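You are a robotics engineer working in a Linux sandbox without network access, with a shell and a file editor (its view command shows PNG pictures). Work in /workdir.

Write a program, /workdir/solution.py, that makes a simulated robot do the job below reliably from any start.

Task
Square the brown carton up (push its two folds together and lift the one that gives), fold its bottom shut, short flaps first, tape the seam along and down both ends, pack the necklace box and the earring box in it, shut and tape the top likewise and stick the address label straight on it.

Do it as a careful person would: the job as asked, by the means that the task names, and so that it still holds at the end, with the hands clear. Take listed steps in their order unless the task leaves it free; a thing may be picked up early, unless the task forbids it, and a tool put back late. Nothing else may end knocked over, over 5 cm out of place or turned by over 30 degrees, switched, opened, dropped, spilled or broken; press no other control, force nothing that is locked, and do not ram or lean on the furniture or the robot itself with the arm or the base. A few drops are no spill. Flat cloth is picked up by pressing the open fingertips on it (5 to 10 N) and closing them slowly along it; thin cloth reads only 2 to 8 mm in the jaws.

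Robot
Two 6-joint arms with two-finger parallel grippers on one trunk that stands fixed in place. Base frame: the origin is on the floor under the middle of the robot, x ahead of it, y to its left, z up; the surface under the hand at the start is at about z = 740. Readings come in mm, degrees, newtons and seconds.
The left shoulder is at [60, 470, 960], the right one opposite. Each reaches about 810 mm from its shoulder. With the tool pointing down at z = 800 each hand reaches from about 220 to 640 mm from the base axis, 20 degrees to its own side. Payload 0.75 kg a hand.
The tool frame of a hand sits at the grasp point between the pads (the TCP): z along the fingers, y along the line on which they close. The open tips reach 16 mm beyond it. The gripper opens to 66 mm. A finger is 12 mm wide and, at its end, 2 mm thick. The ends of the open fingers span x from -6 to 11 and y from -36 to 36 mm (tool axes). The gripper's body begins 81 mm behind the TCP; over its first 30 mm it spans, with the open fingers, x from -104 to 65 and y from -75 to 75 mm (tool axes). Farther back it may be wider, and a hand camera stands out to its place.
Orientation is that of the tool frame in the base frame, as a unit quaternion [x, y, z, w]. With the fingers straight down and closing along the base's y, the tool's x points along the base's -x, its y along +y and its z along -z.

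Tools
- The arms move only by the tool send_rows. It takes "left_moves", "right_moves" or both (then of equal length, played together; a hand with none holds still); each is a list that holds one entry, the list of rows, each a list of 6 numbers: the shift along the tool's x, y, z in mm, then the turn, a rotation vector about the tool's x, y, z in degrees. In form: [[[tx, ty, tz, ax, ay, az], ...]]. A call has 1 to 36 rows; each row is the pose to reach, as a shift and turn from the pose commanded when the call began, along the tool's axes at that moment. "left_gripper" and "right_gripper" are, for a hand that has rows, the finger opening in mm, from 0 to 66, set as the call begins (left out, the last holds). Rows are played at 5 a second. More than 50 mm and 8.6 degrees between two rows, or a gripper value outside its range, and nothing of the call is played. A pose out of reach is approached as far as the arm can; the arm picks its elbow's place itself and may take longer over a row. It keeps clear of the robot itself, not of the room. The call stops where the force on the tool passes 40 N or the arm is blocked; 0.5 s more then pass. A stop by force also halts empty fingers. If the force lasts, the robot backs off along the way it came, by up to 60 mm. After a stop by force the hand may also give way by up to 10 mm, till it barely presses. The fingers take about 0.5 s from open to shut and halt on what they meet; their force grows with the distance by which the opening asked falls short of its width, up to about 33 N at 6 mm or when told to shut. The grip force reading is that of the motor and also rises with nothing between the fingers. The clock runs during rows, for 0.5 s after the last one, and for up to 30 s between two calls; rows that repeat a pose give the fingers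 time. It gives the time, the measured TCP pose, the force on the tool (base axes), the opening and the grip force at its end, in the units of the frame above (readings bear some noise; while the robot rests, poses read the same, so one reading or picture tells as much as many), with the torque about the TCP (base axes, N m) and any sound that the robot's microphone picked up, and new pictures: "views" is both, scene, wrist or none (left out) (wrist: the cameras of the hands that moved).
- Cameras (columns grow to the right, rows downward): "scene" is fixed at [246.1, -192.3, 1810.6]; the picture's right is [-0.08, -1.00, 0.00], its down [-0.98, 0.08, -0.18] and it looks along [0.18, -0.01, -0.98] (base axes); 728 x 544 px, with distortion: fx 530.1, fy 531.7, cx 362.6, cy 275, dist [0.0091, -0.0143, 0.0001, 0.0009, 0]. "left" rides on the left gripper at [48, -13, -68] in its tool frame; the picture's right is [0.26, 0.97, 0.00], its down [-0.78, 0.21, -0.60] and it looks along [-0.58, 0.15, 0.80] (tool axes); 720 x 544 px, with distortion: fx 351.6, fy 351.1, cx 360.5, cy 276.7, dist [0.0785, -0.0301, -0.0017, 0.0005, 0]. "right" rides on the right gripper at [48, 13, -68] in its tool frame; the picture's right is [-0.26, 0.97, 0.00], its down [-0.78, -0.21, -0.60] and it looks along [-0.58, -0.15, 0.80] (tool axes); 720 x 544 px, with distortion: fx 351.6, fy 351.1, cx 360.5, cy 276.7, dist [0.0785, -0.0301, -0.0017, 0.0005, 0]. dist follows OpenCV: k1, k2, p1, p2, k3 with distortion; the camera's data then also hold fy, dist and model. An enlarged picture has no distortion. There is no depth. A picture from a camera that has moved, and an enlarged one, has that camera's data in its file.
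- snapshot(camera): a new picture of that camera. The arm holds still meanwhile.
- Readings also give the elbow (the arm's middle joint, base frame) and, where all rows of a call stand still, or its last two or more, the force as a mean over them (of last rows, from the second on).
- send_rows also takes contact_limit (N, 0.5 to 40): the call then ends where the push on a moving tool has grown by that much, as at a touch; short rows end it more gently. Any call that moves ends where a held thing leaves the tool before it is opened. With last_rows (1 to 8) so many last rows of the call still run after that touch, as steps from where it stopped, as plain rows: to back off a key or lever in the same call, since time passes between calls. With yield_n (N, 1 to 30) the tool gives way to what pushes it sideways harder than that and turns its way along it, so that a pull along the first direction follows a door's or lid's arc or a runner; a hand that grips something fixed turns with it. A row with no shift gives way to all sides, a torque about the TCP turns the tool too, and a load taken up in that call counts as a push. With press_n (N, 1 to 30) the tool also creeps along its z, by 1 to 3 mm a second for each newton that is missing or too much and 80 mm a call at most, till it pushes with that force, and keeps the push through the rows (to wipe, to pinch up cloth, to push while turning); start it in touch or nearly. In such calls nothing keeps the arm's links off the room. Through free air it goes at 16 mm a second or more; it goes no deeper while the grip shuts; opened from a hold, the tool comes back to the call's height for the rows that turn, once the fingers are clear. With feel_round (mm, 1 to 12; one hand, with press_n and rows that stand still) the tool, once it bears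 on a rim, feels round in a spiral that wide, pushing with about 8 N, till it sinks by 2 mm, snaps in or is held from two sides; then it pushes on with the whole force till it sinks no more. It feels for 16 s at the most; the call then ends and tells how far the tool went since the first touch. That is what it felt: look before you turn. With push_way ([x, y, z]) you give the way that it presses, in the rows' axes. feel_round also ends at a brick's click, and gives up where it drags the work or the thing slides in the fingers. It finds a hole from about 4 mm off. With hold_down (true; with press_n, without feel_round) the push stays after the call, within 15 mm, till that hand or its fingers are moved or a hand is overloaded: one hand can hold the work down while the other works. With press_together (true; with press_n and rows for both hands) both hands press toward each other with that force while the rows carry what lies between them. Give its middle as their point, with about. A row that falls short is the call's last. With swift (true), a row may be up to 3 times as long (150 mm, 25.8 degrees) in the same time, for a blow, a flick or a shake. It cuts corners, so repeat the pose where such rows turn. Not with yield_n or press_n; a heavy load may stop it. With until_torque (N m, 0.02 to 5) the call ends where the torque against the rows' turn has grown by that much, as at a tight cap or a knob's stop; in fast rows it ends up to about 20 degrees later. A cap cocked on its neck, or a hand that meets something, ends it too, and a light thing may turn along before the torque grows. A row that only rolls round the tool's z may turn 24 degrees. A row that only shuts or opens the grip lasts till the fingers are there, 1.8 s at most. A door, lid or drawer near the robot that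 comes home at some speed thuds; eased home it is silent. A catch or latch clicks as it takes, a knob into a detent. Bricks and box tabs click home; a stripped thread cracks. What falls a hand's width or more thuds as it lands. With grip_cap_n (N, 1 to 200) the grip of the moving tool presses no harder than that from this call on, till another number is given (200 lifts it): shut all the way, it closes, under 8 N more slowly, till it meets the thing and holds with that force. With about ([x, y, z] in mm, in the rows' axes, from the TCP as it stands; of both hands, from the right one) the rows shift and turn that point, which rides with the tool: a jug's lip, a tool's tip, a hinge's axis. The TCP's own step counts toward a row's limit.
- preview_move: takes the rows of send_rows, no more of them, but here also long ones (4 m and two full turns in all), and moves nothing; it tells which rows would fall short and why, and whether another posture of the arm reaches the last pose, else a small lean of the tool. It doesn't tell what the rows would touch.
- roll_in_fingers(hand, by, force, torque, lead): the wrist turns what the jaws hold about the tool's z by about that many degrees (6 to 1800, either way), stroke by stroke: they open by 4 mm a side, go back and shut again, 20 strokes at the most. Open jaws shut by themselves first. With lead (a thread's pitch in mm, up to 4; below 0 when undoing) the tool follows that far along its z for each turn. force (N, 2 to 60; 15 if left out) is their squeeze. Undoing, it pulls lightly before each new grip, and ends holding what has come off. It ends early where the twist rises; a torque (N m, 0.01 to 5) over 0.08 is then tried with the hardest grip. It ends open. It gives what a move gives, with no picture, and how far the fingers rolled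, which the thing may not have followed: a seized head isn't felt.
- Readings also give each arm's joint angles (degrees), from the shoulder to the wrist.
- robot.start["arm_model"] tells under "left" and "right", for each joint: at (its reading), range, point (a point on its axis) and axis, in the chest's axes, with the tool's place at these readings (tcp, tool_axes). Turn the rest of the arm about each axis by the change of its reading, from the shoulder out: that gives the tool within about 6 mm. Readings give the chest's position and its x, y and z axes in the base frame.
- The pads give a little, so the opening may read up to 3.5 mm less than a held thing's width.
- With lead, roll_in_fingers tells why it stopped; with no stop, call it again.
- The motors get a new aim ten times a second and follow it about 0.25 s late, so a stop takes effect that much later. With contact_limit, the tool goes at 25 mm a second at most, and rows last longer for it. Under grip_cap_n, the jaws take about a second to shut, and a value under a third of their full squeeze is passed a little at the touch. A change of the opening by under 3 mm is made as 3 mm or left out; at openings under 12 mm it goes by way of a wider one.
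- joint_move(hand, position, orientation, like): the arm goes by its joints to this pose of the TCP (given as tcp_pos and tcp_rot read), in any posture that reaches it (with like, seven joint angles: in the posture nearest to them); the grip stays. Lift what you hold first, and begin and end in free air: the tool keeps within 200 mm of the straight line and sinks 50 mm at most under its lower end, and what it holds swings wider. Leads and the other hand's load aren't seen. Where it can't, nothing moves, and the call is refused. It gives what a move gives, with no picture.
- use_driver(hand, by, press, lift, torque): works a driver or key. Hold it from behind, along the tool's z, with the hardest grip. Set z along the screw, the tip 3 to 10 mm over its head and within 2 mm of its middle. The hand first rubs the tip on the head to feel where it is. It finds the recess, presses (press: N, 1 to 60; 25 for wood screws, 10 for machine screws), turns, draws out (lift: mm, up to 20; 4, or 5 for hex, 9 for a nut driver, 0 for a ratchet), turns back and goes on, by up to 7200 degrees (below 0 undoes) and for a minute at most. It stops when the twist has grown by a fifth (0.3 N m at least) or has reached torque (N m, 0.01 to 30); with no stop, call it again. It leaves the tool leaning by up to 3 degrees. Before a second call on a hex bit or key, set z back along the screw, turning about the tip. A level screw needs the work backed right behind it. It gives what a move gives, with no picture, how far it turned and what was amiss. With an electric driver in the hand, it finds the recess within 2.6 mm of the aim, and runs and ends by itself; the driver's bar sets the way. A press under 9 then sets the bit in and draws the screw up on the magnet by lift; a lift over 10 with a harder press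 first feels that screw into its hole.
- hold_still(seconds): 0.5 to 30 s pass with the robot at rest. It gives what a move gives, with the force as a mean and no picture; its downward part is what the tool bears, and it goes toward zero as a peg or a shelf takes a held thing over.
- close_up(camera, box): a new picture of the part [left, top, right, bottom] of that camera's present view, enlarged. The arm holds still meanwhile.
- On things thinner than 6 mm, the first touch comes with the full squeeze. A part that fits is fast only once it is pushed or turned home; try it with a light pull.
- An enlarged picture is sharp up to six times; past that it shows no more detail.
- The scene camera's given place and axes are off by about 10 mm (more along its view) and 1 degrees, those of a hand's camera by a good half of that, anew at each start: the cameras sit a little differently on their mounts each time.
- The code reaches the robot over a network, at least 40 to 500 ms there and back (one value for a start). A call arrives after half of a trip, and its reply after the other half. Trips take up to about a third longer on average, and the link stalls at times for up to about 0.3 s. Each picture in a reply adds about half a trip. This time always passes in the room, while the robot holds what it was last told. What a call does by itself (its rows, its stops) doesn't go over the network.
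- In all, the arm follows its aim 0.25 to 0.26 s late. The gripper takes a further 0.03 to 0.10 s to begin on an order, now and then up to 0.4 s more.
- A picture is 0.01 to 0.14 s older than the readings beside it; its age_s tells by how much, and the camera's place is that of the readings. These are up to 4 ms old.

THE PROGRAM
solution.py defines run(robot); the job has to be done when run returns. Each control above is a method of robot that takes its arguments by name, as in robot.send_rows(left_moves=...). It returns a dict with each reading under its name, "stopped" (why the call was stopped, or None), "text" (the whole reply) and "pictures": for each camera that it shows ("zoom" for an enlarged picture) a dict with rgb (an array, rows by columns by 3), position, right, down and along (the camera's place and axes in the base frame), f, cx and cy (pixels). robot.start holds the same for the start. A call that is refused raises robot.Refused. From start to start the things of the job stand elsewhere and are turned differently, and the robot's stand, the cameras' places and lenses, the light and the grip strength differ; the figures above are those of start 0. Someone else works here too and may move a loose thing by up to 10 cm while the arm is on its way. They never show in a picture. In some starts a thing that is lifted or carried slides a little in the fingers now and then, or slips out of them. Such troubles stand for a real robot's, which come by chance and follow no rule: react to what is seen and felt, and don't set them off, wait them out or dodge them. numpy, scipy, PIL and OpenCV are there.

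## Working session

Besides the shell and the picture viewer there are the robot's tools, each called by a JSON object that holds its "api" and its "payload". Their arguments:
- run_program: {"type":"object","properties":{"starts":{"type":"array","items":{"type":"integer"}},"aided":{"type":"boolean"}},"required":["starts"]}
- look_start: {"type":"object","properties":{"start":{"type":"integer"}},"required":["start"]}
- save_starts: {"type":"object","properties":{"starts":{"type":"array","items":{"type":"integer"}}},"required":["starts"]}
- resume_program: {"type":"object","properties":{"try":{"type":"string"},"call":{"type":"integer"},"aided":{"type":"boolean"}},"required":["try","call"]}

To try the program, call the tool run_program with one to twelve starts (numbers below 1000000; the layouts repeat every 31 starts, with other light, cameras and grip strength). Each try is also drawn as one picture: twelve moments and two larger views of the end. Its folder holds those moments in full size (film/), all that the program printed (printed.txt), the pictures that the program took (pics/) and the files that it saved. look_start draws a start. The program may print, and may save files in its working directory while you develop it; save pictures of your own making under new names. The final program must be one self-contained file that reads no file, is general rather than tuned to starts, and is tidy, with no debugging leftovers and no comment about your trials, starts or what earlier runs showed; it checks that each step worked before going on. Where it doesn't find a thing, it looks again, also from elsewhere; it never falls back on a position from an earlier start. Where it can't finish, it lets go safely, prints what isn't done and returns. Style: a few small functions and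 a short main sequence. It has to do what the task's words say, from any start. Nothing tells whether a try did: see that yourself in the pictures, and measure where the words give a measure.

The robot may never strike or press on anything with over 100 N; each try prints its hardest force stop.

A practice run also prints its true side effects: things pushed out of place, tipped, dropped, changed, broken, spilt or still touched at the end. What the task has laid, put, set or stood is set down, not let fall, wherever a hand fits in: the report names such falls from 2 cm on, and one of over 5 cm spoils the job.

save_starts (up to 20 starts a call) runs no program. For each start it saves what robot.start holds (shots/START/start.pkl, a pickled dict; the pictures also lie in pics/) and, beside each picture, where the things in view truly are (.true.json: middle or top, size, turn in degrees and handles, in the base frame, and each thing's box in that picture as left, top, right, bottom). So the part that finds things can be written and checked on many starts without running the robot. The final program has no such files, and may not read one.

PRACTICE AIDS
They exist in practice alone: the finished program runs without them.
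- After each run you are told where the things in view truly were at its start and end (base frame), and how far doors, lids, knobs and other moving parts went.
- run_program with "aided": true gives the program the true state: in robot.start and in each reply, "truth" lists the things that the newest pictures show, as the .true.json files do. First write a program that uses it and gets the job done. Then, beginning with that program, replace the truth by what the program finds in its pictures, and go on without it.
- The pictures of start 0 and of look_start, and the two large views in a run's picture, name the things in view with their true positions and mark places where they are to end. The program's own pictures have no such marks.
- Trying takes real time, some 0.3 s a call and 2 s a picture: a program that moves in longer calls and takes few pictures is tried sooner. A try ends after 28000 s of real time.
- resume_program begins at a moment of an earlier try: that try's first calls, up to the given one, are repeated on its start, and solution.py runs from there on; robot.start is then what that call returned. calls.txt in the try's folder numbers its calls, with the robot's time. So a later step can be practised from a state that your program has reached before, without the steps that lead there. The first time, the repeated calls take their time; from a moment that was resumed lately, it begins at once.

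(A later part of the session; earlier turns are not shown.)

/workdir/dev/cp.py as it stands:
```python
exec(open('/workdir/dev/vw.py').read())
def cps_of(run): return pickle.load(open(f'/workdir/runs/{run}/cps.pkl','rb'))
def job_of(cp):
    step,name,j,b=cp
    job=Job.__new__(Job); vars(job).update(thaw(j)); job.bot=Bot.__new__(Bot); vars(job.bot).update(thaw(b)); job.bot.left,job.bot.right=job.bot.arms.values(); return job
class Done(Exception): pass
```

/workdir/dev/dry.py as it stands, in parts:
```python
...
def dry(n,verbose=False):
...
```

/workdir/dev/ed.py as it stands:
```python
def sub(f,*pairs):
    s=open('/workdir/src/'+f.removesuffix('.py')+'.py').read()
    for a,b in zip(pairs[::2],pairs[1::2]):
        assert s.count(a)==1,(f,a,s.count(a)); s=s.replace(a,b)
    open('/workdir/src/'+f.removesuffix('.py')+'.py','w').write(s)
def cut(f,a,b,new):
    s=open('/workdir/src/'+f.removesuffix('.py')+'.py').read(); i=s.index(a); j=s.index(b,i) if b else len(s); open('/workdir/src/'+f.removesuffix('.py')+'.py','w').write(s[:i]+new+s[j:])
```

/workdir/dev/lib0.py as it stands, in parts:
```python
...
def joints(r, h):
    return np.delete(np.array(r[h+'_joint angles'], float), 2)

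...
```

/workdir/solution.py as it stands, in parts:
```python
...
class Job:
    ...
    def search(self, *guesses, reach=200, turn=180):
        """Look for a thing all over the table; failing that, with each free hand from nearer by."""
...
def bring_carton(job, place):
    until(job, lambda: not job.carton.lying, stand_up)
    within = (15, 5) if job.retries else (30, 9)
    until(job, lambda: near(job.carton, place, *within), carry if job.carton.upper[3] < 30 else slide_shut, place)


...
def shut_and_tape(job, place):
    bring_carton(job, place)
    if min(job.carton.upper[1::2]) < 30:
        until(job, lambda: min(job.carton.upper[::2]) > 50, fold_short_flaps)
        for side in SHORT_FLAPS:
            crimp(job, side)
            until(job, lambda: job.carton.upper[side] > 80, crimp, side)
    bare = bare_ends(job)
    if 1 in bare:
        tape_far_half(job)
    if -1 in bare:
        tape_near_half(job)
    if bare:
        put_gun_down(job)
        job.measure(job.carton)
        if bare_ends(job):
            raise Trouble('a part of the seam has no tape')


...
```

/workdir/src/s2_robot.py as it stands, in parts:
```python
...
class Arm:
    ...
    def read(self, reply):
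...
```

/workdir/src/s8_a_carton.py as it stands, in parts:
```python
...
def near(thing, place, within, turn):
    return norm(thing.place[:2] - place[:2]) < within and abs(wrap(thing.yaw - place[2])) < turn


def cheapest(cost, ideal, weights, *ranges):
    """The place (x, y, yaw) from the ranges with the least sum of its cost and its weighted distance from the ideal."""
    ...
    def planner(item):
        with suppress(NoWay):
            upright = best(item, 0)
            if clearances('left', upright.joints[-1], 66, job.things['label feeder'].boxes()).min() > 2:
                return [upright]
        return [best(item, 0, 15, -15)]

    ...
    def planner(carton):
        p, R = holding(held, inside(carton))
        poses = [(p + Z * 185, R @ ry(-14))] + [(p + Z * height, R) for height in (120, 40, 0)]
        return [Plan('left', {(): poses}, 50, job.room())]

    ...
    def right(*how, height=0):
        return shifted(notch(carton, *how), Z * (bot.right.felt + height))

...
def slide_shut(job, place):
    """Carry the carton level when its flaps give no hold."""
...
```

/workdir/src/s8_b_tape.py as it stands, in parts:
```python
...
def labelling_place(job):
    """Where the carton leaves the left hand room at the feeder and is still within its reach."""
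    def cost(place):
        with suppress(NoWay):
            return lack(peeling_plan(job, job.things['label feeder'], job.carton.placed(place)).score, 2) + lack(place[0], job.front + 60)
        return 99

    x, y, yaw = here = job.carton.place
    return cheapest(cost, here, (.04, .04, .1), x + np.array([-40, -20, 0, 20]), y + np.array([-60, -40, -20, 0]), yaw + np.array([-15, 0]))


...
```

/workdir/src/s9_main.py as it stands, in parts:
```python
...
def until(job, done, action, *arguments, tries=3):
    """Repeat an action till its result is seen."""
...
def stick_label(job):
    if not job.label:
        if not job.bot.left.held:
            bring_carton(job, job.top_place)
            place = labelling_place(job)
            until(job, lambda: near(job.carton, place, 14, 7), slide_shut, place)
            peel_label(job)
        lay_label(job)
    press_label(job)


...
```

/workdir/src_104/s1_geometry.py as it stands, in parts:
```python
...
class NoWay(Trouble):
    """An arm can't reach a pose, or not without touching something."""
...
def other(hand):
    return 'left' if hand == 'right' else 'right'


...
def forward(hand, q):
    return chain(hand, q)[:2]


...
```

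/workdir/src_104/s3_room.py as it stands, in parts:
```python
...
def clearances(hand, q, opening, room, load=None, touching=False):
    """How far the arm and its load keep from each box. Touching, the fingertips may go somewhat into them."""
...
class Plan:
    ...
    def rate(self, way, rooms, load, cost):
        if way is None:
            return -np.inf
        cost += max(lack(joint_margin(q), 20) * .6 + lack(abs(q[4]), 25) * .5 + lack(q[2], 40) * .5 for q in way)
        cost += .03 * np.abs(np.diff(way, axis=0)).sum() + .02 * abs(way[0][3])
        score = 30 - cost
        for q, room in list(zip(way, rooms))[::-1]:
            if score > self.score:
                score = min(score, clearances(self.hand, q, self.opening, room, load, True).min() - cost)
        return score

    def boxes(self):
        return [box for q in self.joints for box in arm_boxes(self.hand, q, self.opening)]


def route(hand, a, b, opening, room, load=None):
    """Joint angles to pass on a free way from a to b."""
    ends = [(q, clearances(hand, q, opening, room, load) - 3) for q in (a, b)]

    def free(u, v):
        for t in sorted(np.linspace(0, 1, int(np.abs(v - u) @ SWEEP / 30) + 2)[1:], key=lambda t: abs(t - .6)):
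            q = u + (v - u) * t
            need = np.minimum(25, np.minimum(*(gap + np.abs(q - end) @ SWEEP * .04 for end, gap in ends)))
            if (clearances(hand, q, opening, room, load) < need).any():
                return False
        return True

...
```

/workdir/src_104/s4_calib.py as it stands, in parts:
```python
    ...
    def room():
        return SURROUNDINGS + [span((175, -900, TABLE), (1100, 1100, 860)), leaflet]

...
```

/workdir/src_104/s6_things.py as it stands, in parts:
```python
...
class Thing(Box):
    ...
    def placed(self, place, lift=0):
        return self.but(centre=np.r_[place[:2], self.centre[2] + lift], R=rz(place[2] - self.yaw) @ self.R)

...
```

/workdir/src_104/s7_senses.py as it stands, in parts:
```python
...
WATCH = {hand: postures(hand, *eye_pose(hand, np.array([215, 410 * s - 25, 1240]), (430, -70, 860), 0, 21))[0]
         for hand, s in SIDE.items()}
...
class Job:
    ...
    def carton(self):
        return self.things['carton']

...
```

```bash
cd /workdir; cat > /tmp/e.py <<'E'
exec(open('dev/ed.py').read())
sub('s8_b_tape',
'''    x, y, yaw = here = job.carton.place
    return cheapest(cost, here, (.04, .04, .1), x + np.array([-40, -20, 0, 20]), y + np.array([-60, -40, -20, 0]), yaw + np.array([-15, 0]))
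''','''    x, y, yaw = here = job.carton.place
    return cheapest(cost, here, (.04, .04, .1), x + np.arange(-60, 21, 20), y + np.arange(-100, 1, 20), yaw + np.array([-15, 0]))
''')
sub('s9_main',
'''            place = labelling_place(job)
            until(job, lambda: near(job.carton, place, 14, 7), slide_shut, place)
''','''            job.top_place = labelling_place(job)
            until(job, lambda: near(job.carton, job.top_place, 14, 7), slide_shut, job.top_place)
''')
E
python3 /tmp/e.py; (time OMP_NUM_THREADS=1 KEYS=peeling_plan python3 dev/dry.py) > /tmp/dry.txt 2>&1; grep -c . /tmp/dry.txt; grep FAIL /tmp/dry.txt; grep -v "^   K" /tmp/dry.txt | cut -c1-260
```

```text
96
21 sq [ 405. -360.  -90.] b [ 385. -125.  -50.] top [ 365. -110.  -50.] t [ 410. -210.  -86.]  staged 1 43s FAIL stick the label on: the left arm has no free way ['move', 'clasp', 'engage', 'travel', 'route']
1 sq [ 465. -280.  -90.] b [395. -85. -50.] top [395. -40. -50.] t [410. -90. -86.]  staged 2 16s 
     low {} hits {'sweep': 3, 'peel_label.l.label ': 0, 'lay_label.l.carton': -2} tilts []
0 sq [ 465. -280.  -90.] b [395. -85. -50.] top [ 395. -120.  -50.] t [410. -90. -86.]  staged 2 19s 
     low {'drag_flat.l': -22, 'peeling_plan.l': -25} hits {'peel_label.l.label ': 0, 'lay_label.l.carton': -2} tilts []
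2 sq [ 465. -190.  -90.] b [395. -85. -50.] top [395. -40. -50.] t [410. -90. -86.]  staged 1 15s 
     low {} hits {'peel_label.l.label ': -1, 'lay_label.l.carton': -2} tilts []
3 sq [ 465. -280.  -90.] b [395. -85. -50.] top [395. -40. -50.] t [410. -90. -86.]  staged 1 16s 
     low {} hits {'peel_label.l.label ': -1, 'lay_label.l.carton': 0} tilts []
4 sq [ 465. -200.  -80.] b [395. -85. -50.] top [395. -40. -50.] t [ 410. -120.  -86.]  staged 1 17s 
     low {} hits {'peel_label.l.label ': -4, 'lay_label.l.carton': -2} tilts []
5 sq [ 465. -280.  -90.] b [395. -85. -50.] top [385. -50. -50.] t [ 410. -210.  -86.]  staged 1 17s 
     low {} hits {'rise.l.TAB': 11, 'peel_label.l.label ': 0, 'lay_label.l.carton': -1} tilts []
6 sq [ 465. -190.  -90.] b [395. -85. -50.] top [395. -40. -50.] t [410. -90. -86.]  staged 1 15s 
     low {} hits {'peel_label.l.label ': -1, 'lay_label.l.carton': 0} tilts []
7 sq [ 465. -170.  -90.] b [395. -85. -50.] top [395. -40. -50.] t [410. -90. -86.]  staged 1 15s 
     low {} hits {'peel_label.l.label ': 0, 'lay_label.l.carton': -2} tilts []
8 sq [ 465. -290.  -90.] b [395. -85. -50.] top [375. -40. -50.] t [ 395. -210.  -86.]  staged 2 16s 
     low {} hits {'peel_label.l.label ': -1, 'lay_label.l.carton': -2} tilts []
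9 sq [ 465. -280.  -90.] b [395. -85. -50.] top [395. -40. -50.] t [410. -90. -86.]  staged 1 15s 
     low {'drag_flat.l': -22} hits {'peel_label.l.label ': -4, 'lay_label.l.carton': -2} tilts []
10 sq [439. -87. -81.] b [395. -85. -50.] top [395. -40. -50.] t [410. -90. -86.]  staged 1 13s 
     low {} hits {'peel_label.l.label ': -4, 'lay_label.l.carton': -1} tilts []
11 sq [ 465. -190.  -90.] b [415. -85. -50.] top [415. -40. -50.] t [410. -90. -86.]  staged 0 14s 
     low {} hits {'roll_on_wall.r.mate': 2, 'peel_label.l.label ': -4, 'lay_label.l.carton': -2} tilts []
12 sq [ 465. -280.  -90.] b [395. -85. -50.] top [395. -40. -50.] t [410. -90. -86.]  staged 1 15s 
     low {} hits {'peel_label.l.label ': -4, 'lay_label.l.carton': 0} tilts []
13 sq [ 450. -200.  -90.] b [395. -85. -50.] top [395. -40. -50.] t [410. -90. -86.]  staged 2 17s 
     low {'best.l': -16} hits {'peel_label.l.label ': 0, 'lay_label.l.carton': -1} tilts []
14 sq [ 465. -180.  -90.] b [395. -85. -50.] top [395. -40. -50.] t [410. -90. -86.]  staged 1 13s 
     low {} hits {'peel_label.l.label ': -4, 'lay_label.l.carton': -2} tilts []
15 sq [ 465. -190.  -90.] b [395. -85. -50.] top [395. -40. -50.] t [410. -90. -86.]  staged 1 14s 
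     low {} hits {'peel_label.l.label ': -1, 'lay_label.l.carton': -2} tilts []
16 sq [ 465. -200.  -80.] b [395. -85. -50.] top [395. -60. -50.] t [410. -90. -86.]  staged 1 17s 
     low {'peeling_plan.l': -24} hits {'peel_label.l.label ': -4, 'lay_label.l.carton': 0} tilts []
17 sq [ 465. -200.  -80.] b [395. -85. -50.] top [395. -40. -50.] t [ 410. -105.  -86.]  staged 2 15s 
     low {} hits {'peel_label.l.label ': -4, 'lay_label.l.carton': 0} tilts []
18 sq [ 465. -280.  -90.] b [395. -85. -50.] top [395. -40. -50.] t [410. -90. -86.]  staged 1 14s 
     low {} hits {'peel_label.l.label ': -4, 'lay_label.l.carton': -1} tilts []
19 sq [ 465. -190.  -90.] b [395. -85. -50.] top [395. -40. -50.] t [410. -90. -86.]  staged 2 15s 
     low {'best.l': -6} hits {'rise.l.TAB': 12, 'peel_label.l.label ': -4, 'lay_label.l.carton': -2} tilts []
20 sq [ 465. -200.  -80.] b [395. -85. -50.] top [395. -60. -50.] t [410. -90. -86.]  staged 2 15s 
     low {'peeling_plan.l': -9} hits {'peel_label.l.label ': 0, 'lay_label.l.carton': -1} tilts []
22 sq [ 465. -190.  -90.] b [395. -85. -50.] top [395. -40. -50.] t [410. -90. -86.]  staged 1 14s 
     low {} hits {'peel_label.l.label ': 0, 'lay_label.l.carton': -1} tilts []
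23 sq [ 465. -290.  -90.] b [395. -85. -50.] top [395. -50. -50.] t [ 410. -120.  -86.]  staged 2 14s 
     low {} hits {'peel_label.l.label ': -1, 'lay_label.l.carton': -1} tilts []
21 sq [ 405. -360.  -90.] b [ 385. -125.  -50.] top [ 365. -110.  -50.] t [ 410. -210.  -86.]  staged 1 43s FAIL stick the label on: the left arm has no free way ['move', 'clasp', 'engage', 'travel', 'route']
     low {'drag_flat.l': -20, 'square_up.l': -5, 'move_by_flap.r': -6, 'clasp.l': -7, 'peeling_plan.l': -9} hits {'rise.l.TAB': 12, 'roll_on_wall.r.mate': 1, 'move.l.label ': 0, 'move.l.TAB': 9} tilts []
24 sq [ 450. -200.  -90.] b [395. -85. -50.] top [395. -40. -50.] t [410. -90. -86.]  staged 0 13s 
     low {} hits {'peel_label.l.label ': 0, 'lay_label.l.carton': 0} tilts []
25 sq [ 450. -290.  -90.] b [395. -85. -50.] top [395. -40. -50.] t [410. -90. -86.]  staged 1 15s 
     low {} hits {'peel_label.l.label ': 0, 'lay_label.l.carton': 0} tilts []
26 sq [ 465. -280.  -90.] b [395. -85. -50.] top [395. -60. -50.] t [410. -90. -86.]  staged 2 17s 
     low {'best.l': -14} hits {'peel_label.l.label ': -4, 'lay_label.l.carton': 0} tilts [(0, -15, 16)]
27 sq [ 425. -141.  -83.] b [395. -85. -50.] top [395. -40. -50.] t [410. -90. -86.]  staged 1 12s 
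     low {} hits {'peel_label.l.label ': 0, 'lay_label.l.carton': -1} tilts []
28 sq [ 450. -200.  -90.] b [395. -85. -50.] top [395. -40. -50.] t [410. -90. -86.]  staged 2 14s 
     low {} hits {'peel_label.l.label ': -1, 'lay_label.l.carton': 0} tilts []
29 sq [ 465. -190.  -90.] b [395. -85. -50.] top [395. -40. -50.] t [410. -90. -86.]  staged 1 13s 
     low {} hits {'peel_label.l.label ': -4, 'lay_label.l.carton': -2} tilts []
30 sq [ 436. -195.  -80.] b [395. -85. -50.] top [395. -40. -50.] t [410. -90. -86.]  staged 1 13s 
     low {} hits {'peel_label.l.label ': -4, 'lay_label.l.carton': -2} tilts []

real	4m12.871s
user	7m54.428s
sys	0m3.862s
```

```bash
cd /workdir; cat > /tmp/v.py <<'E'
import sys,time; sys.path.insert(0,'/workdir'); exec(open('/workdir/dev/cp.py').read())
cps=cps_of('100_start21'); job=job_of([cp for cp in cps.values() if cp[1]=='peel_label'][0])
pl=labelling_place(job); print(job.carton.place,pl,job.front,job.left_edge)
def engage(job,name,planner):
    for p in planner(job.things[name]):
        print(p.hand,p.key,p.score,p.joints[0],[{n:round(clearances(p.hand,q,0,b).min()) for n,b in [(n,t.boxes()) for n,t in job.things.items()]+[(str(i),[b]) for i,b in enumerate(job.fixed)] if clearances(p.hand,q,0,b).min()<25} for q in p.joints])
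        t0=time.time()
        try: print(route(p.hand,WATCH[p.hand],p.joints[0],0,job.room()))
        except NoWay as e: print(e)
        print(time.time()-t0)
    raise Done
for d in ((0,0,0),(-3,-5,1.5),(10,10,0),(-10,0,0),(0,-10,0)):
    c=job.carton; job.things['carton']=c.placed(c.place+d)
    try: slide_shut(job,pl)
    except Done: pass
    job.things['carton']=c
E
OMP_NUM_THREADS=1 python3 /tmp/v.py; grep -n SURROUNDINGS src/s4_calib.py | head -2;  grep -n -A3 "^SURROUNDINGS" src/s*.py
```

```text
[378.5 -45.3 -51.5] [ 358.5 -105.3  -51.5] 298 202
left ((-40, 35), 0) 9.214394102356495 [ 44.6  31.6 122.5 -67.1 -40.5  29.4] [{'carton': 20}, {'carton': 0}, {'carton': 0}, {'carton': -2}, {'carton': -2}, {'carton': -2}, {'carton': -2}, {'carton': -1}]
[array([ 57.2,  13.7, 135.3, -45.9, -27.9,  31.2]), array([ 44.6,  31.6, 122.5, -67.1, -40.5,  29.4])]
0.37282299995422363
right ((-20, 35), 0) 14.358984323924918 [  18.9   47.6   85.3   63.1   66.7 -127.1] [{'carton': 20}, {'carton': 0}, {'carton': 0}, {'carton': 11}, {'carton': 22}, {}, {}, {}]
[array([  18.9,   47.6,   85.3,   63.1,   66.7, -127.1])]
0.021698951721191406
left ((-40, 35), 0) 9.394623807647958 [ 46.7  31.4 123.  -62.7 -39.2  27.9] [{'carton': 20}, {'carton': 0}, {'carton': 0}, {'carton': -1}, {'carton': -1}, {'carton': -1}, {'carton': -2}, {'carton': -2}]
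[array([ 63.6,  -6.5, 104. , -76.8, -26.7, -54. ]), array([ 51.4,  24.2, 123.8, -74.6, -42.1,  40.7]), array([ 46.7,  31.4, 123. , -62.7, -39.2,  27.9])]
0.5636365413665771
right ((-20, 35), 0) 14.420071577777197 [  18.6   48.1   84.2   61.9   68.2 -127.2] [{'carton': 20}, {'carton': 0}, {'carton': 0}, {'carton': 10}, {'carton': 20}, {}, {}, {}]
[array([  18.6,   48.1,   84.2,   61.9,   68.2, -127.2])]
0.02324676513671875
left ((-40, 35), 0) 9.022867427326972 [ 42.2  31.6 122.4 -69.7 -41.5  30. ] [{'carton': 20}, {'carton': 0}, {'carton': 0}, {'carton': -2}, {'carton': -1}, {'carton': -2}, {'carton': -2}, {'carton': -2}]
[array([ 54.8,  13.7, 135.2, -48.5, -28.8,  31.8]), array([ 42.2,  31.6, 122.4, -69.7, -41.5,  30. ])]
0.37833642959594727
right ((-20, 35), 0) 14.137542671448902 [  19.6   49.5   81.2   62.6   67.3 -124.7] [{'carton': 20}, {'carton': 0}, {'carton': 0}, {'carton': 12}, {'carton': 23}, {}, {}, {}]
[array([  19.6,   49.5,   81.2,   62.6,   67.3, -124.7])]
0.023340940475463867
left ((-40, 35), 0) 9.23844515066515 [ 45.8  31.  124.1 -64.7 -40.4  27.7] [{'carton': 20}, {'carton': 0}, {'carton': 0}, {'carton': -1}, {'carton': -1}, {'carton': -1}, {'carton': -2}, {'carton': -2}]
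[array([ 62.9,  -6.9, 104.8, -78.2, -27.6, -54.1]), array([ 50.5,  23.8, 124.9, -76.5, -43.3,  40.4]), array([ 45.8,  31. , 124.1, -64.7, -40.4,  27.7])]
0.5857090950012207
right ((-20, 35), 0) 14.434705256079269 [  19.3   46.3   88.2   63.9   65.8 -128.5] [{'carton': 20}, {'carton': 0}, {'carton': 0}, {'carton': 13}, {}, {}, {}, {}]
[array([  19.3,   46.3,   88.2,   63.9,   65.8, -128.5])]
0.02243804931640625
left ((-40, 35), 0) 9.3779586881746 [ 45.8  32.2 120.9 -66.9 -39.7  30.5] [{'carton': 20}, {'carton': 0}, {'carton': 0}, {'carton': -1}, {'carton': -1}, {'carton': -1}, {'carton': -1}, {'carton': -2}]
[array([ 58.3,  14.3, 133.7, -45.7, -27. ,  32.2]), array([ 45.8,  32.2, 120.9, -66.9, -39.7,  30.5])]
0.36963415145874023
right ((-20, 35), 0) 14.49613124948956 [  17.8   47.1   86.2   62.7   67.2 -128. ] [{'carton': 20}, {'carton': 0}, {'carton': 0}, {'carton': 8}, {'carton': 17}, {}, {}, {}]
[array([  17.8,   47.1,   86.2,   62.7,   67.2, -128. ])]
0.027127742767333984
9:SURROUNDINGS = [PLATFORM, span((175, -900, 640), (1100, 1100, TABLE)), span((745, -900, TABLE), (1100, 1100, 860))]
104:        return SURROUNDINGS + [span((175, -900, TABLE), (1100, 1100, 860)), leaflet]
src/s4_calib.py:9:SURROUNDINGS = [PLATFORM, span((175, -900, 640), (1100, 1100, TABLE)), span((745, -900, TABLE), (1100, 1100, 860))]
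src/s4_calib.py-10-ARM_SPREAD = [8, 8, 8, .5, .5] + [1, .6, .6, 2, 2, 3] + [1, 4, .7, .3, .3]
src/s4_calib.py-11-ERROR_SPREAD = np.array(ARM_SPREAD * 2 + [15, 15, 15, 1.2, 1.2, 1.2] + [150, 15, .05])
src/s4_calib.py-12-
```

```bash
cd /workdir; cat > /tmp/v.py <<'E'
import sys; sys.argv=['x']; __name__='m'; exec(open('/workdir/dev/dry.py').read())
_route=route
def route(hand,a,b,opening,room,load=None):
    try: return _route(hand,a,b,opening,room,load)
    except NoWay:
        print(J.carton.place,J.plans[-4:]); print(a,b,forward(hand,b)[0]); c=clearances(hand,b,opening,room); print([(i,round(x),room[i].centre,room[i].half) for i,x in enumerate(c) if x<25]); print(J.bot.right.goal)
        pickle.dump((hand,a,b,opening,[(x.centre,x.R,x.half*2) for x in room]),open('/tmp/r.pkl','wb')); raise
dry(21)
E
OMP_NUM_THREADS=1 python3 /tmp/v.py
```

```text
[365. -70. -50.] [('laying_plan', 'l', 3, ()), ('peeling_plan', 'l', 10, (-30, -90)), ('clasp', 'l', 10, ((-40, 35), 180)), ('clasp', 'r', 15, ((-20, 35), 0))]
[ 20. -35.  98.  25.  89. -54.] [  50.   33.  122.  -59.  -38. -154.] [280.  46. 793.]
[(1, 14, array([638., 100., 690.]), array([ 462., 1000.,   50.])), (4, 13, array([638., 675., 785.]), array([462., 425.,  45.])), (9, 20, array([296.,  12., 792.]), array([ 2., 75., 47.]))]
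[  4. -35.  98.  26.  97. -62.]
[365. -70. -50.] [('clasp', 'l', 10, ((-40, 35), 180)), ('clasp', 'r', 15, ((-20, 35), 0)), ('clasp', 'l', 10, ((-40, 35), 180)), ('clasp', 'r', 15, ((-20, 35), 0))]
[ 20. -35.  98.  25.  89. -54.] [  50.   33.  122.  -59.  -38. -154.] [280.  46. 793.]
[(1, 14, array([638., 100., 690.]), array([ 462., 1000.,   50.])), (4, 13, array([638., 675., 785.]), array([462., 425.,  45.])), (9, 20, array([296.,  12., 792.]), array([ 2., 75., 47.]))]
[  4. -35.  98.  26.  97. -62.]
21 sq [ 405. -360.  -90.] b [ 385. -125.  -50.] top [ 365. -110.  -50.] t [ 410. -210.  -86.]  staged 1 44s FAIL stick the label on: the left arm has no free way ['clasp', 'engage', 'travel', 'route', 'route']
     low {'drag_flat.l': -20, 'square_up.l': -5, 'move_by_flap.r': -6, 'clasp.l': -7, 'peeling_plan.l': -9} hits {'rise.l.TAB': 12, 'roll_on_wall.r.mate': 1, 'move.l.label ': 0, 'move.l.TAB': 9} tilts []
```

```bash
cd /workdir; cat > /tmp/e.py <<'E'
exec(open('dev/ed.py').read())
sub('s3_room',
'''def route(hand, a, b, opening, room, load=None):
    """Joint angles to pass on a free way from a to b."""''','''def route(hand, a, b, opening, room, load=None, margin=25):
    """Joint angles to pass on a free way from a to b; a narrow one if there is no other."""''',
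'np.minimum(25, np.minimum(','np.minimum(margin, np.minimum(',
'''    if way is None:
        raise NoWay(f'the {hand} arm has no free way')
''','''    if way is None and margin > 10:
        return route(hand, a, b, opening, room, load, 10)
    if way is None:
        raise NoWay(f'the {hand} arm has no free way')
''')
E
python3 /tmp/e.py; OMP_NUM_THREADS=1 python3 dev/dry.py 21; RECOVER=4 LAST=4 EXTRA=b1 ./mkr 104_start52 424
```

```text
21 sq [ 405. -360.  -90.] b [ 385. -125.  -50.] top [ 365. -110.  -50.] t [ 410. -210.  -86.]  staged 1 32s 
     low {'drag_flat.l': -20, 'square_up.l': -5, 'move_by_flap.r': -6, 'clasp.l': -7, 'peeling_plan.l': -9} hits {'rise.l.TAB': 12, 'roll_on_wall.r.mate': 1, 'move.l.label ': 0, 'move.l.TAB': 9, 'peel_label.l.label ': -1, 'lay_label.l.carton': -1} tilts []
```

{"api": "resume_program", "payload": {"try": "104_start52", "call": 424, "aided": true}}

```text
start 52: the program ran to its end; ended at 1422 s after 266 calls; force stops 1, the hardest at 40 N; side effects: none; picture: runs/105_start52/film.png
truly, at the start (base frame, mm): brown carton middle [447.0, -250.0, 742.0], turned -85.0 degrees; necklace box middle [397.0, -26.0, 755.0], turned 73.0 degrees; brown carton inside top [403.0, -254.0, 818.0], turned -85.0 degrees; earring box middle [521.0, 131.0, 757.0], turned 166.0 degrees; address label middle [522.0, -11.0, 815.0], turned -103.0 degrees; brown carton back bottom flap middle [373.0, -408.0, 751.0], turned to 0.0 degrees (shut 90.0, open 0.0); brown carton front bottom flap middle [359.0, -258.0, 742.0], turned to 0.0 degrees (shut 90.0, open 0.0); brown carton left bottom flap middle [360.0, -228.0, 748.0], turned to 0.0 degrees (shut 90.0, open 0.0); brown carton back wall middle [462.0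, -399.0, 751.0], turned to 178.0 degrees (shut 90.0, open 0.0); brown carton left wall middle [444.0, -220.0, 748.0], turned to 2.0 degrees (shut 90.0, open 0.0); label feeder middle [559.0, -19.0, 777.0], turned -103.0 degrees; brown carton back top flap middle [550.0, -391.0, 751.0], turned to 0.0 degrees (shut 90.0, open 0.0); brown carton left top flap middle [529.0, -212.0, 748.0], turned to 0.0 degrees (shut 90.0, open 0.0); brown carton front top flap middle [536.0, -242.0, 742.0], turned to 0.0 degrees (shut 90.0, open 0.0); duster middle [436.0, 352.0, 760.0], its own corners [[422.0, 371.0, 741.0], [385.0, 280.0, 746.0], [490.0, 290.0, 741.0], [492.0, 462.0, 741.0]], 18% lying open; red tape gun middle [542.0, -562.0, 769.0], turned 2.0 degrees
truly, at the end (base frame, mm): brown carton middle [324.0, -170.0, 866.0], turned -49.0 degrees; necklace box middle [391.0, 153.0, 755.0], turned 45.0 degrees; brown carton inside top [382.0, -119.0, 911.0], turned -49.0 degrees; earring box middle [521.0, 131.0, 757.0], turned 166.0 degrees; address label middle [522.0, -11.0, 815.0], turned -103.0 degrees; brown carton front bottom flap middle [353.0, -145.0, 917.0], turned to 90.6 degrees (shut 90.0, open 0.0); brown carton right bottom flap middle [429.0, -172.0, 908.0], turned to 98.3 degrees (shut 90.0, open 0.0); brown carton back bottom flap middle [413.0, -96.0, 917.0], turned to 90.6 degrees (shut 90.0, open 0.0); brown carton left bottom flap middle [337.0, -70.0, 909.0], turned to 96.7 degrees (shut 90.0, open 0.0); brown carton right wall middle [454.0, -201.0, 866.0], turned to 88.5 degrees (shut 90.0, open 0.0)
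truly, parts that move: brown carton back bottom flap turns from 90 (shut) to 0 (open) degrees: 0 at the start, -3.9 to 90.7 on the way, 90.6 at the end; brown carton front bottom flap turns from 90 (shut) to 0 (open) degrees: 0 at the start, -2.2 to 90.7 on the way, 90.6 at the end; brown carton left bottom flap turns from 90 (shut) to 0 (open) degrees: 0 at the start, 0 to 158.8 on the way, 96.7 at the end; brown carton back wall turns from 90 (shut) to 0 (open) degrees: 178 at the start, 45 to 178 on the way, 91.5 at the end; brown carton left wall turns from 90 (shut) to 0 (open) degrees: 2 at the start, 2 to 135 on the way, 88.5 at the end; brown carton back top flap turns from 90 (shut) to 0 (open) degrees: 0 at the start, 0 to 9.5 on the way, 0.6 at the end; brown carton left top flap turns from 90 (shut) to 0 (open) degrees: 0 at the start, 0 to 0 on the way, -0 at the end; brown carton front top flap turns from 90 (shut) to 0 (open) degrees: 0 at the start, -7.2 to 1.7 on the way, -3.7 at the end
  call 513 ['roll', 'go', 'follow', 'follow']
Trying again: the right hand does not reach [ 617. -292. 1082.].
ALL STEPS RAN
calls 690 robot s 1422 real s 685 cpu 31 MB 315
```

```bash
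cd /workdir; W=220 ./lg 105_start52 450 700 XXX | grep -v "find_item\|packed\|plan " | cut -c1-200
```

```text
454 F3 l<crimp [382 -124 -38] q0.68 s2.8 rls err [2.4 -1.7 -0.5] yaw 0.1 flaps [97,30,97,0]/[98,29,98,0]
454 BARE_ENDS
454 TAPE_FAR_HALF
454 SHUT_LONG_FLAPS
461 F4 e<shut_long_flaps [382 -125 -38] q0.67 s1.7 rls err [2.6 -2.8 -0.5] yaw 0 shear 87/87.4 flaps [100,30,97,0]/[98,29,98,0]
465 HOLD_FLAPS
466 force left 31 J3 35 ['swing','travel']
473 F5 e<hold_flaps [388 -116 -38] q0.62 s1.5 rls err [1.3 -0.8 -0.5] yaw 0.3 shear 87/88.7 flaps [93,54,90,92]/[98,52,97,87]
481 F6 l<hold_flaps [388 -117 -38] q0.66 s2 rls err [3.8 -2 -1.5] yaw -0.7 shear 88.5/88.5 flaps [90,92,90,90]/[98,91,97,91]
481 DRAG_GUN
484 F7 e<drag_gun tape g [547 -727 1] q0.65 s0.9 r err [3.1 -4.9 0.1]
507 seat [-3.4 -0 0.2] turn 2.7 q0.59 s2 err in gun [-1.6 -2.9 -4.4] truth 55 87 [948,1258] F8
511 roll (15,64.25) rips 1 e [-1.9 -1.1 3.2] op 21.7
512 roll (15,64.25) rips 0 e [-4.1 -1.6 3.6] op 21.7
513 roll (100,64.25) rips 2 e [-3.2 -1.1 2.3] op 21.8
513 TROUBLE NoWay('the right hand does not reach [617 -292 1082]') ['shut_and_tape:2403','tape_far_half:2195','roll:2633','roll:2131','go:342','follow:2709','follow:336']
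517 views 26 {'brown carton': ([339,-174,866],-37,90),'necklace box': ([391,153,755],45,0),'earring box': ([521,131,757],166,0),'red tape gun': ([477,-192,1079],129,83)}
517 RECOVER
527 F9 find<recover [388 -116 -38] q0.69 s2 ls err [2.4 -1.7 -0.5] yaw -0.7 shear 88.5/None flaps [90,89,90,92]/[98,91,98,91]
530 PUT_GUN_DOWN
539 F12 find<release_gun tape g [547 -718 9] q0.65 s1.8 rl err [3 -1.8 2.6]
540 SLIDE_SHUT
547 F13 e<clasp [388 -117 -38] q0.67 s2.2 rls err [2 -2.9 -0.5] yaw -0.7 shear 88.5/88.5 flaps [90,89,90,92]/[98,91,98,91]
549 clasp 1 gap 0 slack -0.3
550 clasp 4 gap 0 slack -0.3
551 clasp 1 gap 0 slack -0.2
560 F14 l<slide_shut [386 -124 -49] q0.66 s2.8 rls err [2.3 -1.3 -0.5] yaw -0.4 shear 88.5/None flaps [90,92,90,92]/[98,91,97,91]
560 BARE_ENDS
566 taped [58 0 52.2] True view 45
566 taped [108.5 0 28 ] False view 45
569 taped [-38 0 52.2] False view 46
571 TAPE_FAR_HALF
571 HOLD_FLAPS
576 F15 e<hold_flaps [386 -125 -49] q0.63 s2.1 rls err [3.2 -1.9 -0.5] yaw -0.4 shear 88.5/88.4 flaps [90,92,90,92]/[98,91,97,91]
582 F16 l<hold_flaps [385 -126 -49] q0.59 s2 rls err [2.4 -2.8 -1.2] yaw -0.3 shear 88.5/88.4 flaps [90,90,90,92]/[98,91,97,91]
582 DRAG_GUN
585 F17 e<drag_gun tape g [549 -721 7] q0.62 s0.8 r err [5.1 -4.7 0.8]
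605 seat [-2.8 -0.1 2.9] turn 2.3 q0.59 s2.1 err in gun [-0.3 -2.5 -2.9] truth 55 88 [950,1260] F18
609 roll (15,64.25) rips 1 e [-1.5 -1.7 3.2] op 21.7
610 roll (15,64.25) rips 0 e [-3.8 -2.5 4 ] op 21.7
611 roll (100,64.25) rips 2 e [-3.6 -3.6 2 ] op 21.8
613 roll (120.5,47) rips 1 e [-1.8 -2.8 3.9] op 22.7
614 roll (122.5,0) rips 2 e [-3.8 -0.4 -0.7] op 22.7
621 F19 l<tape_far_half [387 -121 -49] q0.71 s2 ls err [4.1 -1.9 -0.5] yaw 0.1 shear 88.5/None flaps [90,90,90,92]/[98,91,97,91]
621 TAPE_NEAR_HALF
635 seat [-3 -0.3 8.8] turn 3.1 q0.62 s3.8 err in gun [-2.8 2.6 -0.2] truth -33 89 [942,1257] F20
640 F21 e<tape_near_half [386 -122 -49] q0.75 s0.9 ls err [2.7 -2.3 -0.5] yaw 0.1 shear 88.5/88.5 flaps [90,90,90,92]/[98,91,97,91]
647 roll (-120.5,2) rips 0 e [-0.2 -2.8 -0.1] op 22.8
648 roll (-122.5,53) rips 2 e [1.5 -0.3 -1.1] op 21.7
655 F22 tape_near_half<shut_and_tape [387 -125 -49] q0.64 s1.7 ls err [4.1 -4.5 -0.5] yaw 0.5 shear 90/88.5 flaps [90,90,90,92]/[98,91,97,90]
661 roll (-88,64.25) rips 1 e [1.5 -3.5 4.8] op 21.7
662 roll (-88,64.25) rips 0 e [-1.1 -5.1 3.9] op 21.7
663 roll (30,64.25) rips 3 e [-5.1 -4.4 4.7] op 21.7
665 PUT_GUN_DOWN
674 F23 find<release_gun tape g [548 -721 6] q0.64 s1.3 rl err [2.6 -5.5 -0.2]
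679 F24 shut_and_tape [386 -122 -49] q0.59 s2.8 rls err [1.7 -1 -0.5] yaw -0.2 shear 88.5/None flaps [90,92,90,92]/[98,91,97,91]
679 BARE_ENDS
685 taped [58 0 52.2] True view 78
685 taped [108.5 0 28 ] True view 78
688 taped [-38 0 52.2] True view 79
688 taped [-108.5 0 28 ] True view 79
```

```bash
cd /workdir; cat > /tmp/e.py <<'E'
exec(open('dev/ed.py').read())
sub('s9_main',
'''            until(job, lambda: job.carton.upper[side] > 80, crimp, side)
''','''            until(job, lambda: job.carton.upper[side] > 80, crimp, side)
        bring_carton(job, place)
''')
E
python3 /tmp/e.py; ./mks; wc solution.py; python3 - <<'E'
import ast,re,collections
s=open('/workdir/solution.py').read(); t=ast.parse(s)
names=[n.name for n in ast.walk(t) if isinstance(n,(ast.FunctionDef,ast.ClassDef))]+[x.id for n in t.body if isinstance(n,ast.Assign) for tg in n.targets for x in ast.walk(tg) if isinstance(x,ast.Name)]+[a.asname or a.name for n in t.body if isinstance(n,(ast.Import,ast.ImportFrom)) for a in n.names]
print('unused',[n for n in names if len(re.findall(r'\b'+re.escape(n)+r'\b',s))<2])
print('dups',[n for n,c in collections.Counter(n.name for n in t.body if isinstance(n,(ast.FunctionDef,ast.ClassDef))).items() if c>1])
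print('long',[(i+1,len(l)) for i,l in enumerate(s.split('\n')) if len(l)>140])
print([l for l in s.split('\n') if re.search(r'print|open\(|truth|pickle|TODO|debug',l)])
E
sed -n 1,58p src/s1_geometry.py; cat src/s4_calib.py | sed -n 1,98p
```

```text
  2521  14673 114548 solution.py
unused []
dups []
long [(891, 141), (1322, 141), (1441, 154), (2257, 144), (2259, 144)]
["            print(f'Trying again: {trouble}.')", '            print(f\'Stopped: {trouble}. Not done: {", ".join(what for what, _ in STEPS[done:])}.\')', "    print('The carton is packed, taped and labelled.')"]
"""Square a flat carton, tape its bottom, pack two boxes, tape its top and label it.

Lengths are in mm, angles in degrees, forces in newtons. A pose is (position, rotation matrix) in the base frame.
"""
import copy
import itertools
from contextlib import suppress
from functools import partial, reduce

import cv2
import numpy as np
from scipy.optimize import least_squares
from scipy.spatial.transform import Rotation

X, Y, Z = np.eye(3)
TABLE = 740


class Trouble(Exception):
    """A step can't go on as planned."""


class NoWay(Trouble):
    """An arm can't reach a pose, or not without touching something."""


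class Dropped(Trouble):
    """What a hand held has left its fingers."""


class Lost(Trouble):
    """A thing isn't where or how it was expected."""


# ---------------------------------------------------------------- geometry

def sin(deg):
    return np.sin(np.radians(deg))


def cos(deg):
    return np.cos(np.radians(deg))


def wrap(deg, period=360):
    return (deg + period / 2) % period - period / 2


def lack(have, need):
    return max(0, need - have)


def norm(v):
    return np.linalg.norm(v)


def unit(v):
    return np.asarray(v, float) / norm(v)
# ---------------------------------------------------------------- calibration on the leaflet

PARKED = {'left': np.array([-10., -25, 110, 0, 90, 0]), 'right': np.array([-25., -25, 110, 0, 90, 0])}
GLANCES = {'right': [((280, -480, 1160), -50), ((470, -480, 1160), 100), ((460, -450, 1030), 120), ((460, 50, 1030), 120),
                     ((380, -50, 930), -30), ((380, 50, 930), 30), ((300, -300, 930), 0), ((460, -300, 1030), -120)],
           'left': [((380, 50, 930), 0), ((300, -150, 930), -30), ((300, -50, 930), 30), ((380, -150, 1030), -120),
                    ((460, 150, 1250), 90), ((460, 150, 1250), -90), ((460, 150, 1250), -120), ((380, 150, 1030), -90),
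                    ((380, 150, 1030), -120)]}
SURROUNDINGS = [PLATFORM, span((175, -900, 640), (1100, 1100, TABLE)), span((745, -900, TABLE), (1100, 1100, 860))]
ARM_SPREAD = [8, 8, 8, .5, .5] + [1, .6, .6, 2, 2, 3] + [1, 4, .7, .3, .3]
ERROR_SPREAD = np.array(ARM_SPREAD * 2 + [15, 15, 15, 1.2, 1.2, 1.2] + [150, 15, .05])


def camera_mount(hand):
    s = SIDE[hand]
    return np.array([48, -13 * s, -68]), frame([-.58, .15 * s, .8], np.array([-.78, .21 * s, -.6]))


def eye_pose(hand, place, target, roll=0, dip=12):
    """Tool pose that puts the hand's camera at the place, with the target so many degrees above its axis."""
    offset, mount = camera_mount(hand)
    R = frame(np.subtract(target, place), Z) @ rz(roll) @ rx(-dip) @ mount.T
    return place - R @ offset, R


def leaflet_axes(yaw=0, slope=30):
    return rz(yaw) @ ry(slope) @ frame(X, -Z)


def match_spots(a, b, spots):
    """Where spots of one grey picture lie in another that is nearly aligned with it."""
    def peak(before, at, after):
        return .5 * (before - after) / min(before - 2 * at + after, -1e-9)

    found = []
    for x, y in spots:
        fit = cv2.matchTemplate(b[y - 15:y + 16, x - 15:x + 16], a[y - 11:y + 12, x - 11:x + 12], cv2.TM_CCOEFF_NORMED)
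        j, i = np.unravel_index(fit.argmax(), fit.shape)
        if fit[j, i] > .9 and 0 < min(i, j) and max(i, j) < 8:
            found.append([(x, y), (x + i - 4 + peak(*fit[j, i - 1:i + 2]), y + j - 4 + peak(*fit[j - 1:j + 2, i]))])
    return np.array(found, float).reshape(-1, 2, 2).transpose(1, 0, 2)


def match_leaflet(first, view, leaflet):
    """Pixels of the same spots of the leaflet in two views, or None."""
    size = np.array([760, 520])
    grid = np.dstack(np.meshgrid(*map(np.arange, size))).astype(float)

    def place(xy):
        return leaflet.centre + (xy - size / 2) @ leaflet.R[:, :2].T

    def flat(source, xy):
        return cv2.cvtColor(source.sample(place(xy)), cv2.COLOR_RGB2GRAY)

    def mapping(here, there, within):
        H, good = cv2.findHomography(here, there, cv2.RANSAC, within) if len(here) >= 15 else (None, None)
        return (H, good.ravel() > 0) if H is not None and good.sum() >= 15 else (None, None)

    a, sift = flat(first, grid), cv2.SIFT_create(contrastThreshold=.02)
    (keys_a, marks_a), (keys_b, marks_b) = (sift.detectAndCompute(image, None) for image in (a, flat(view, grid)))
    if min(len(keys_a), len(keys_b)) < 20:
        return None
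    pairs = [m for m, second in cv2.BFMatcher().knnMatch(marks_a, marks_b, 2) if m.distance < .8 * second.distance]
    H, _ = mapping(np.array([keys_a[m.queryIdx].pt for m in pairs]), np.array([keys_b[m.trainIdx].pt for m in pairs]), 2)
    spots = cv2.goodFeaturesToTrack(a, 300, .02, 9).reshape(-1, 2).astype(int)
    spots = spots[((spots >= 16) & (spots < size - 16)).all(1)]
    for _ in range(2):
        if H is None:
            return None
        b = flat(view, cv2.perspectiveTransform(grid, H))
        here, there = match_spots(*(cv2.GaussianBlur(image, (0, 0), 1) for image in (a, b)), spots)
        there = cv2.perspectiveTransform(there[None], H)[0] if len(there) else there
        H, good = mapping(here, there, .7)
    return None if H is None else (first.pixels(place(here[good])), view.pixels(place(there[good])))


def fit_errors(first, matches, middle):
    """The errors of each camera (mount, joint offsets, footing), the leaflet's bulk, and the miss that remains in pixels."""
    def errors(x):
        return {'left': np.split(x[:16], [5, 11]), 'right': np.split(x[16:32], [5, 11]), 'scene': [x[32:38]]}

    def spots(x, pixels):
        normal = leaflet_axes(x[39], 30 + x[40])[:, 2]
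        return first.on_plane(pixels, middle + x[38] * X, normal, first.corrected(*errors(x)[first.camera]))

    def misses(scaled, damped):
        x = scaled * ERROR_SPREAD
        return np.concatenate([damped(view.pixels(spots(x, here), view.corrected(*errors(x)[view.camera])) - there).ravel()
                               for view, here, there in matches] + [2 * scaled])

    rough = least_squares(misses, np.zeros(len(ERROR_SPREAD)), max_nfev=15, args=[np.positive])
    fit = least_squares(misses, rough.x, max_nfev=15, args=[np.arcsinh])
    x = fit.x * ERROR_SPREAD
    point, axes = np.median(spots(x, np.vstack([here for _, here, _ in matches])), 0), leaflet_axes(x[39], 30 + x[40])
    bulk = Box(point + axes[:, 1] * (TABLE + 133 - point[2]) / axes[2, 1], axes, (500, 305, 10))
    return errors(x), bulk, np.median(np.abs(fit.fun))
```

```bash
cd /workdir; cp -r src src_106; cp solution.py sol_106.py
```

```text
(no output)
```

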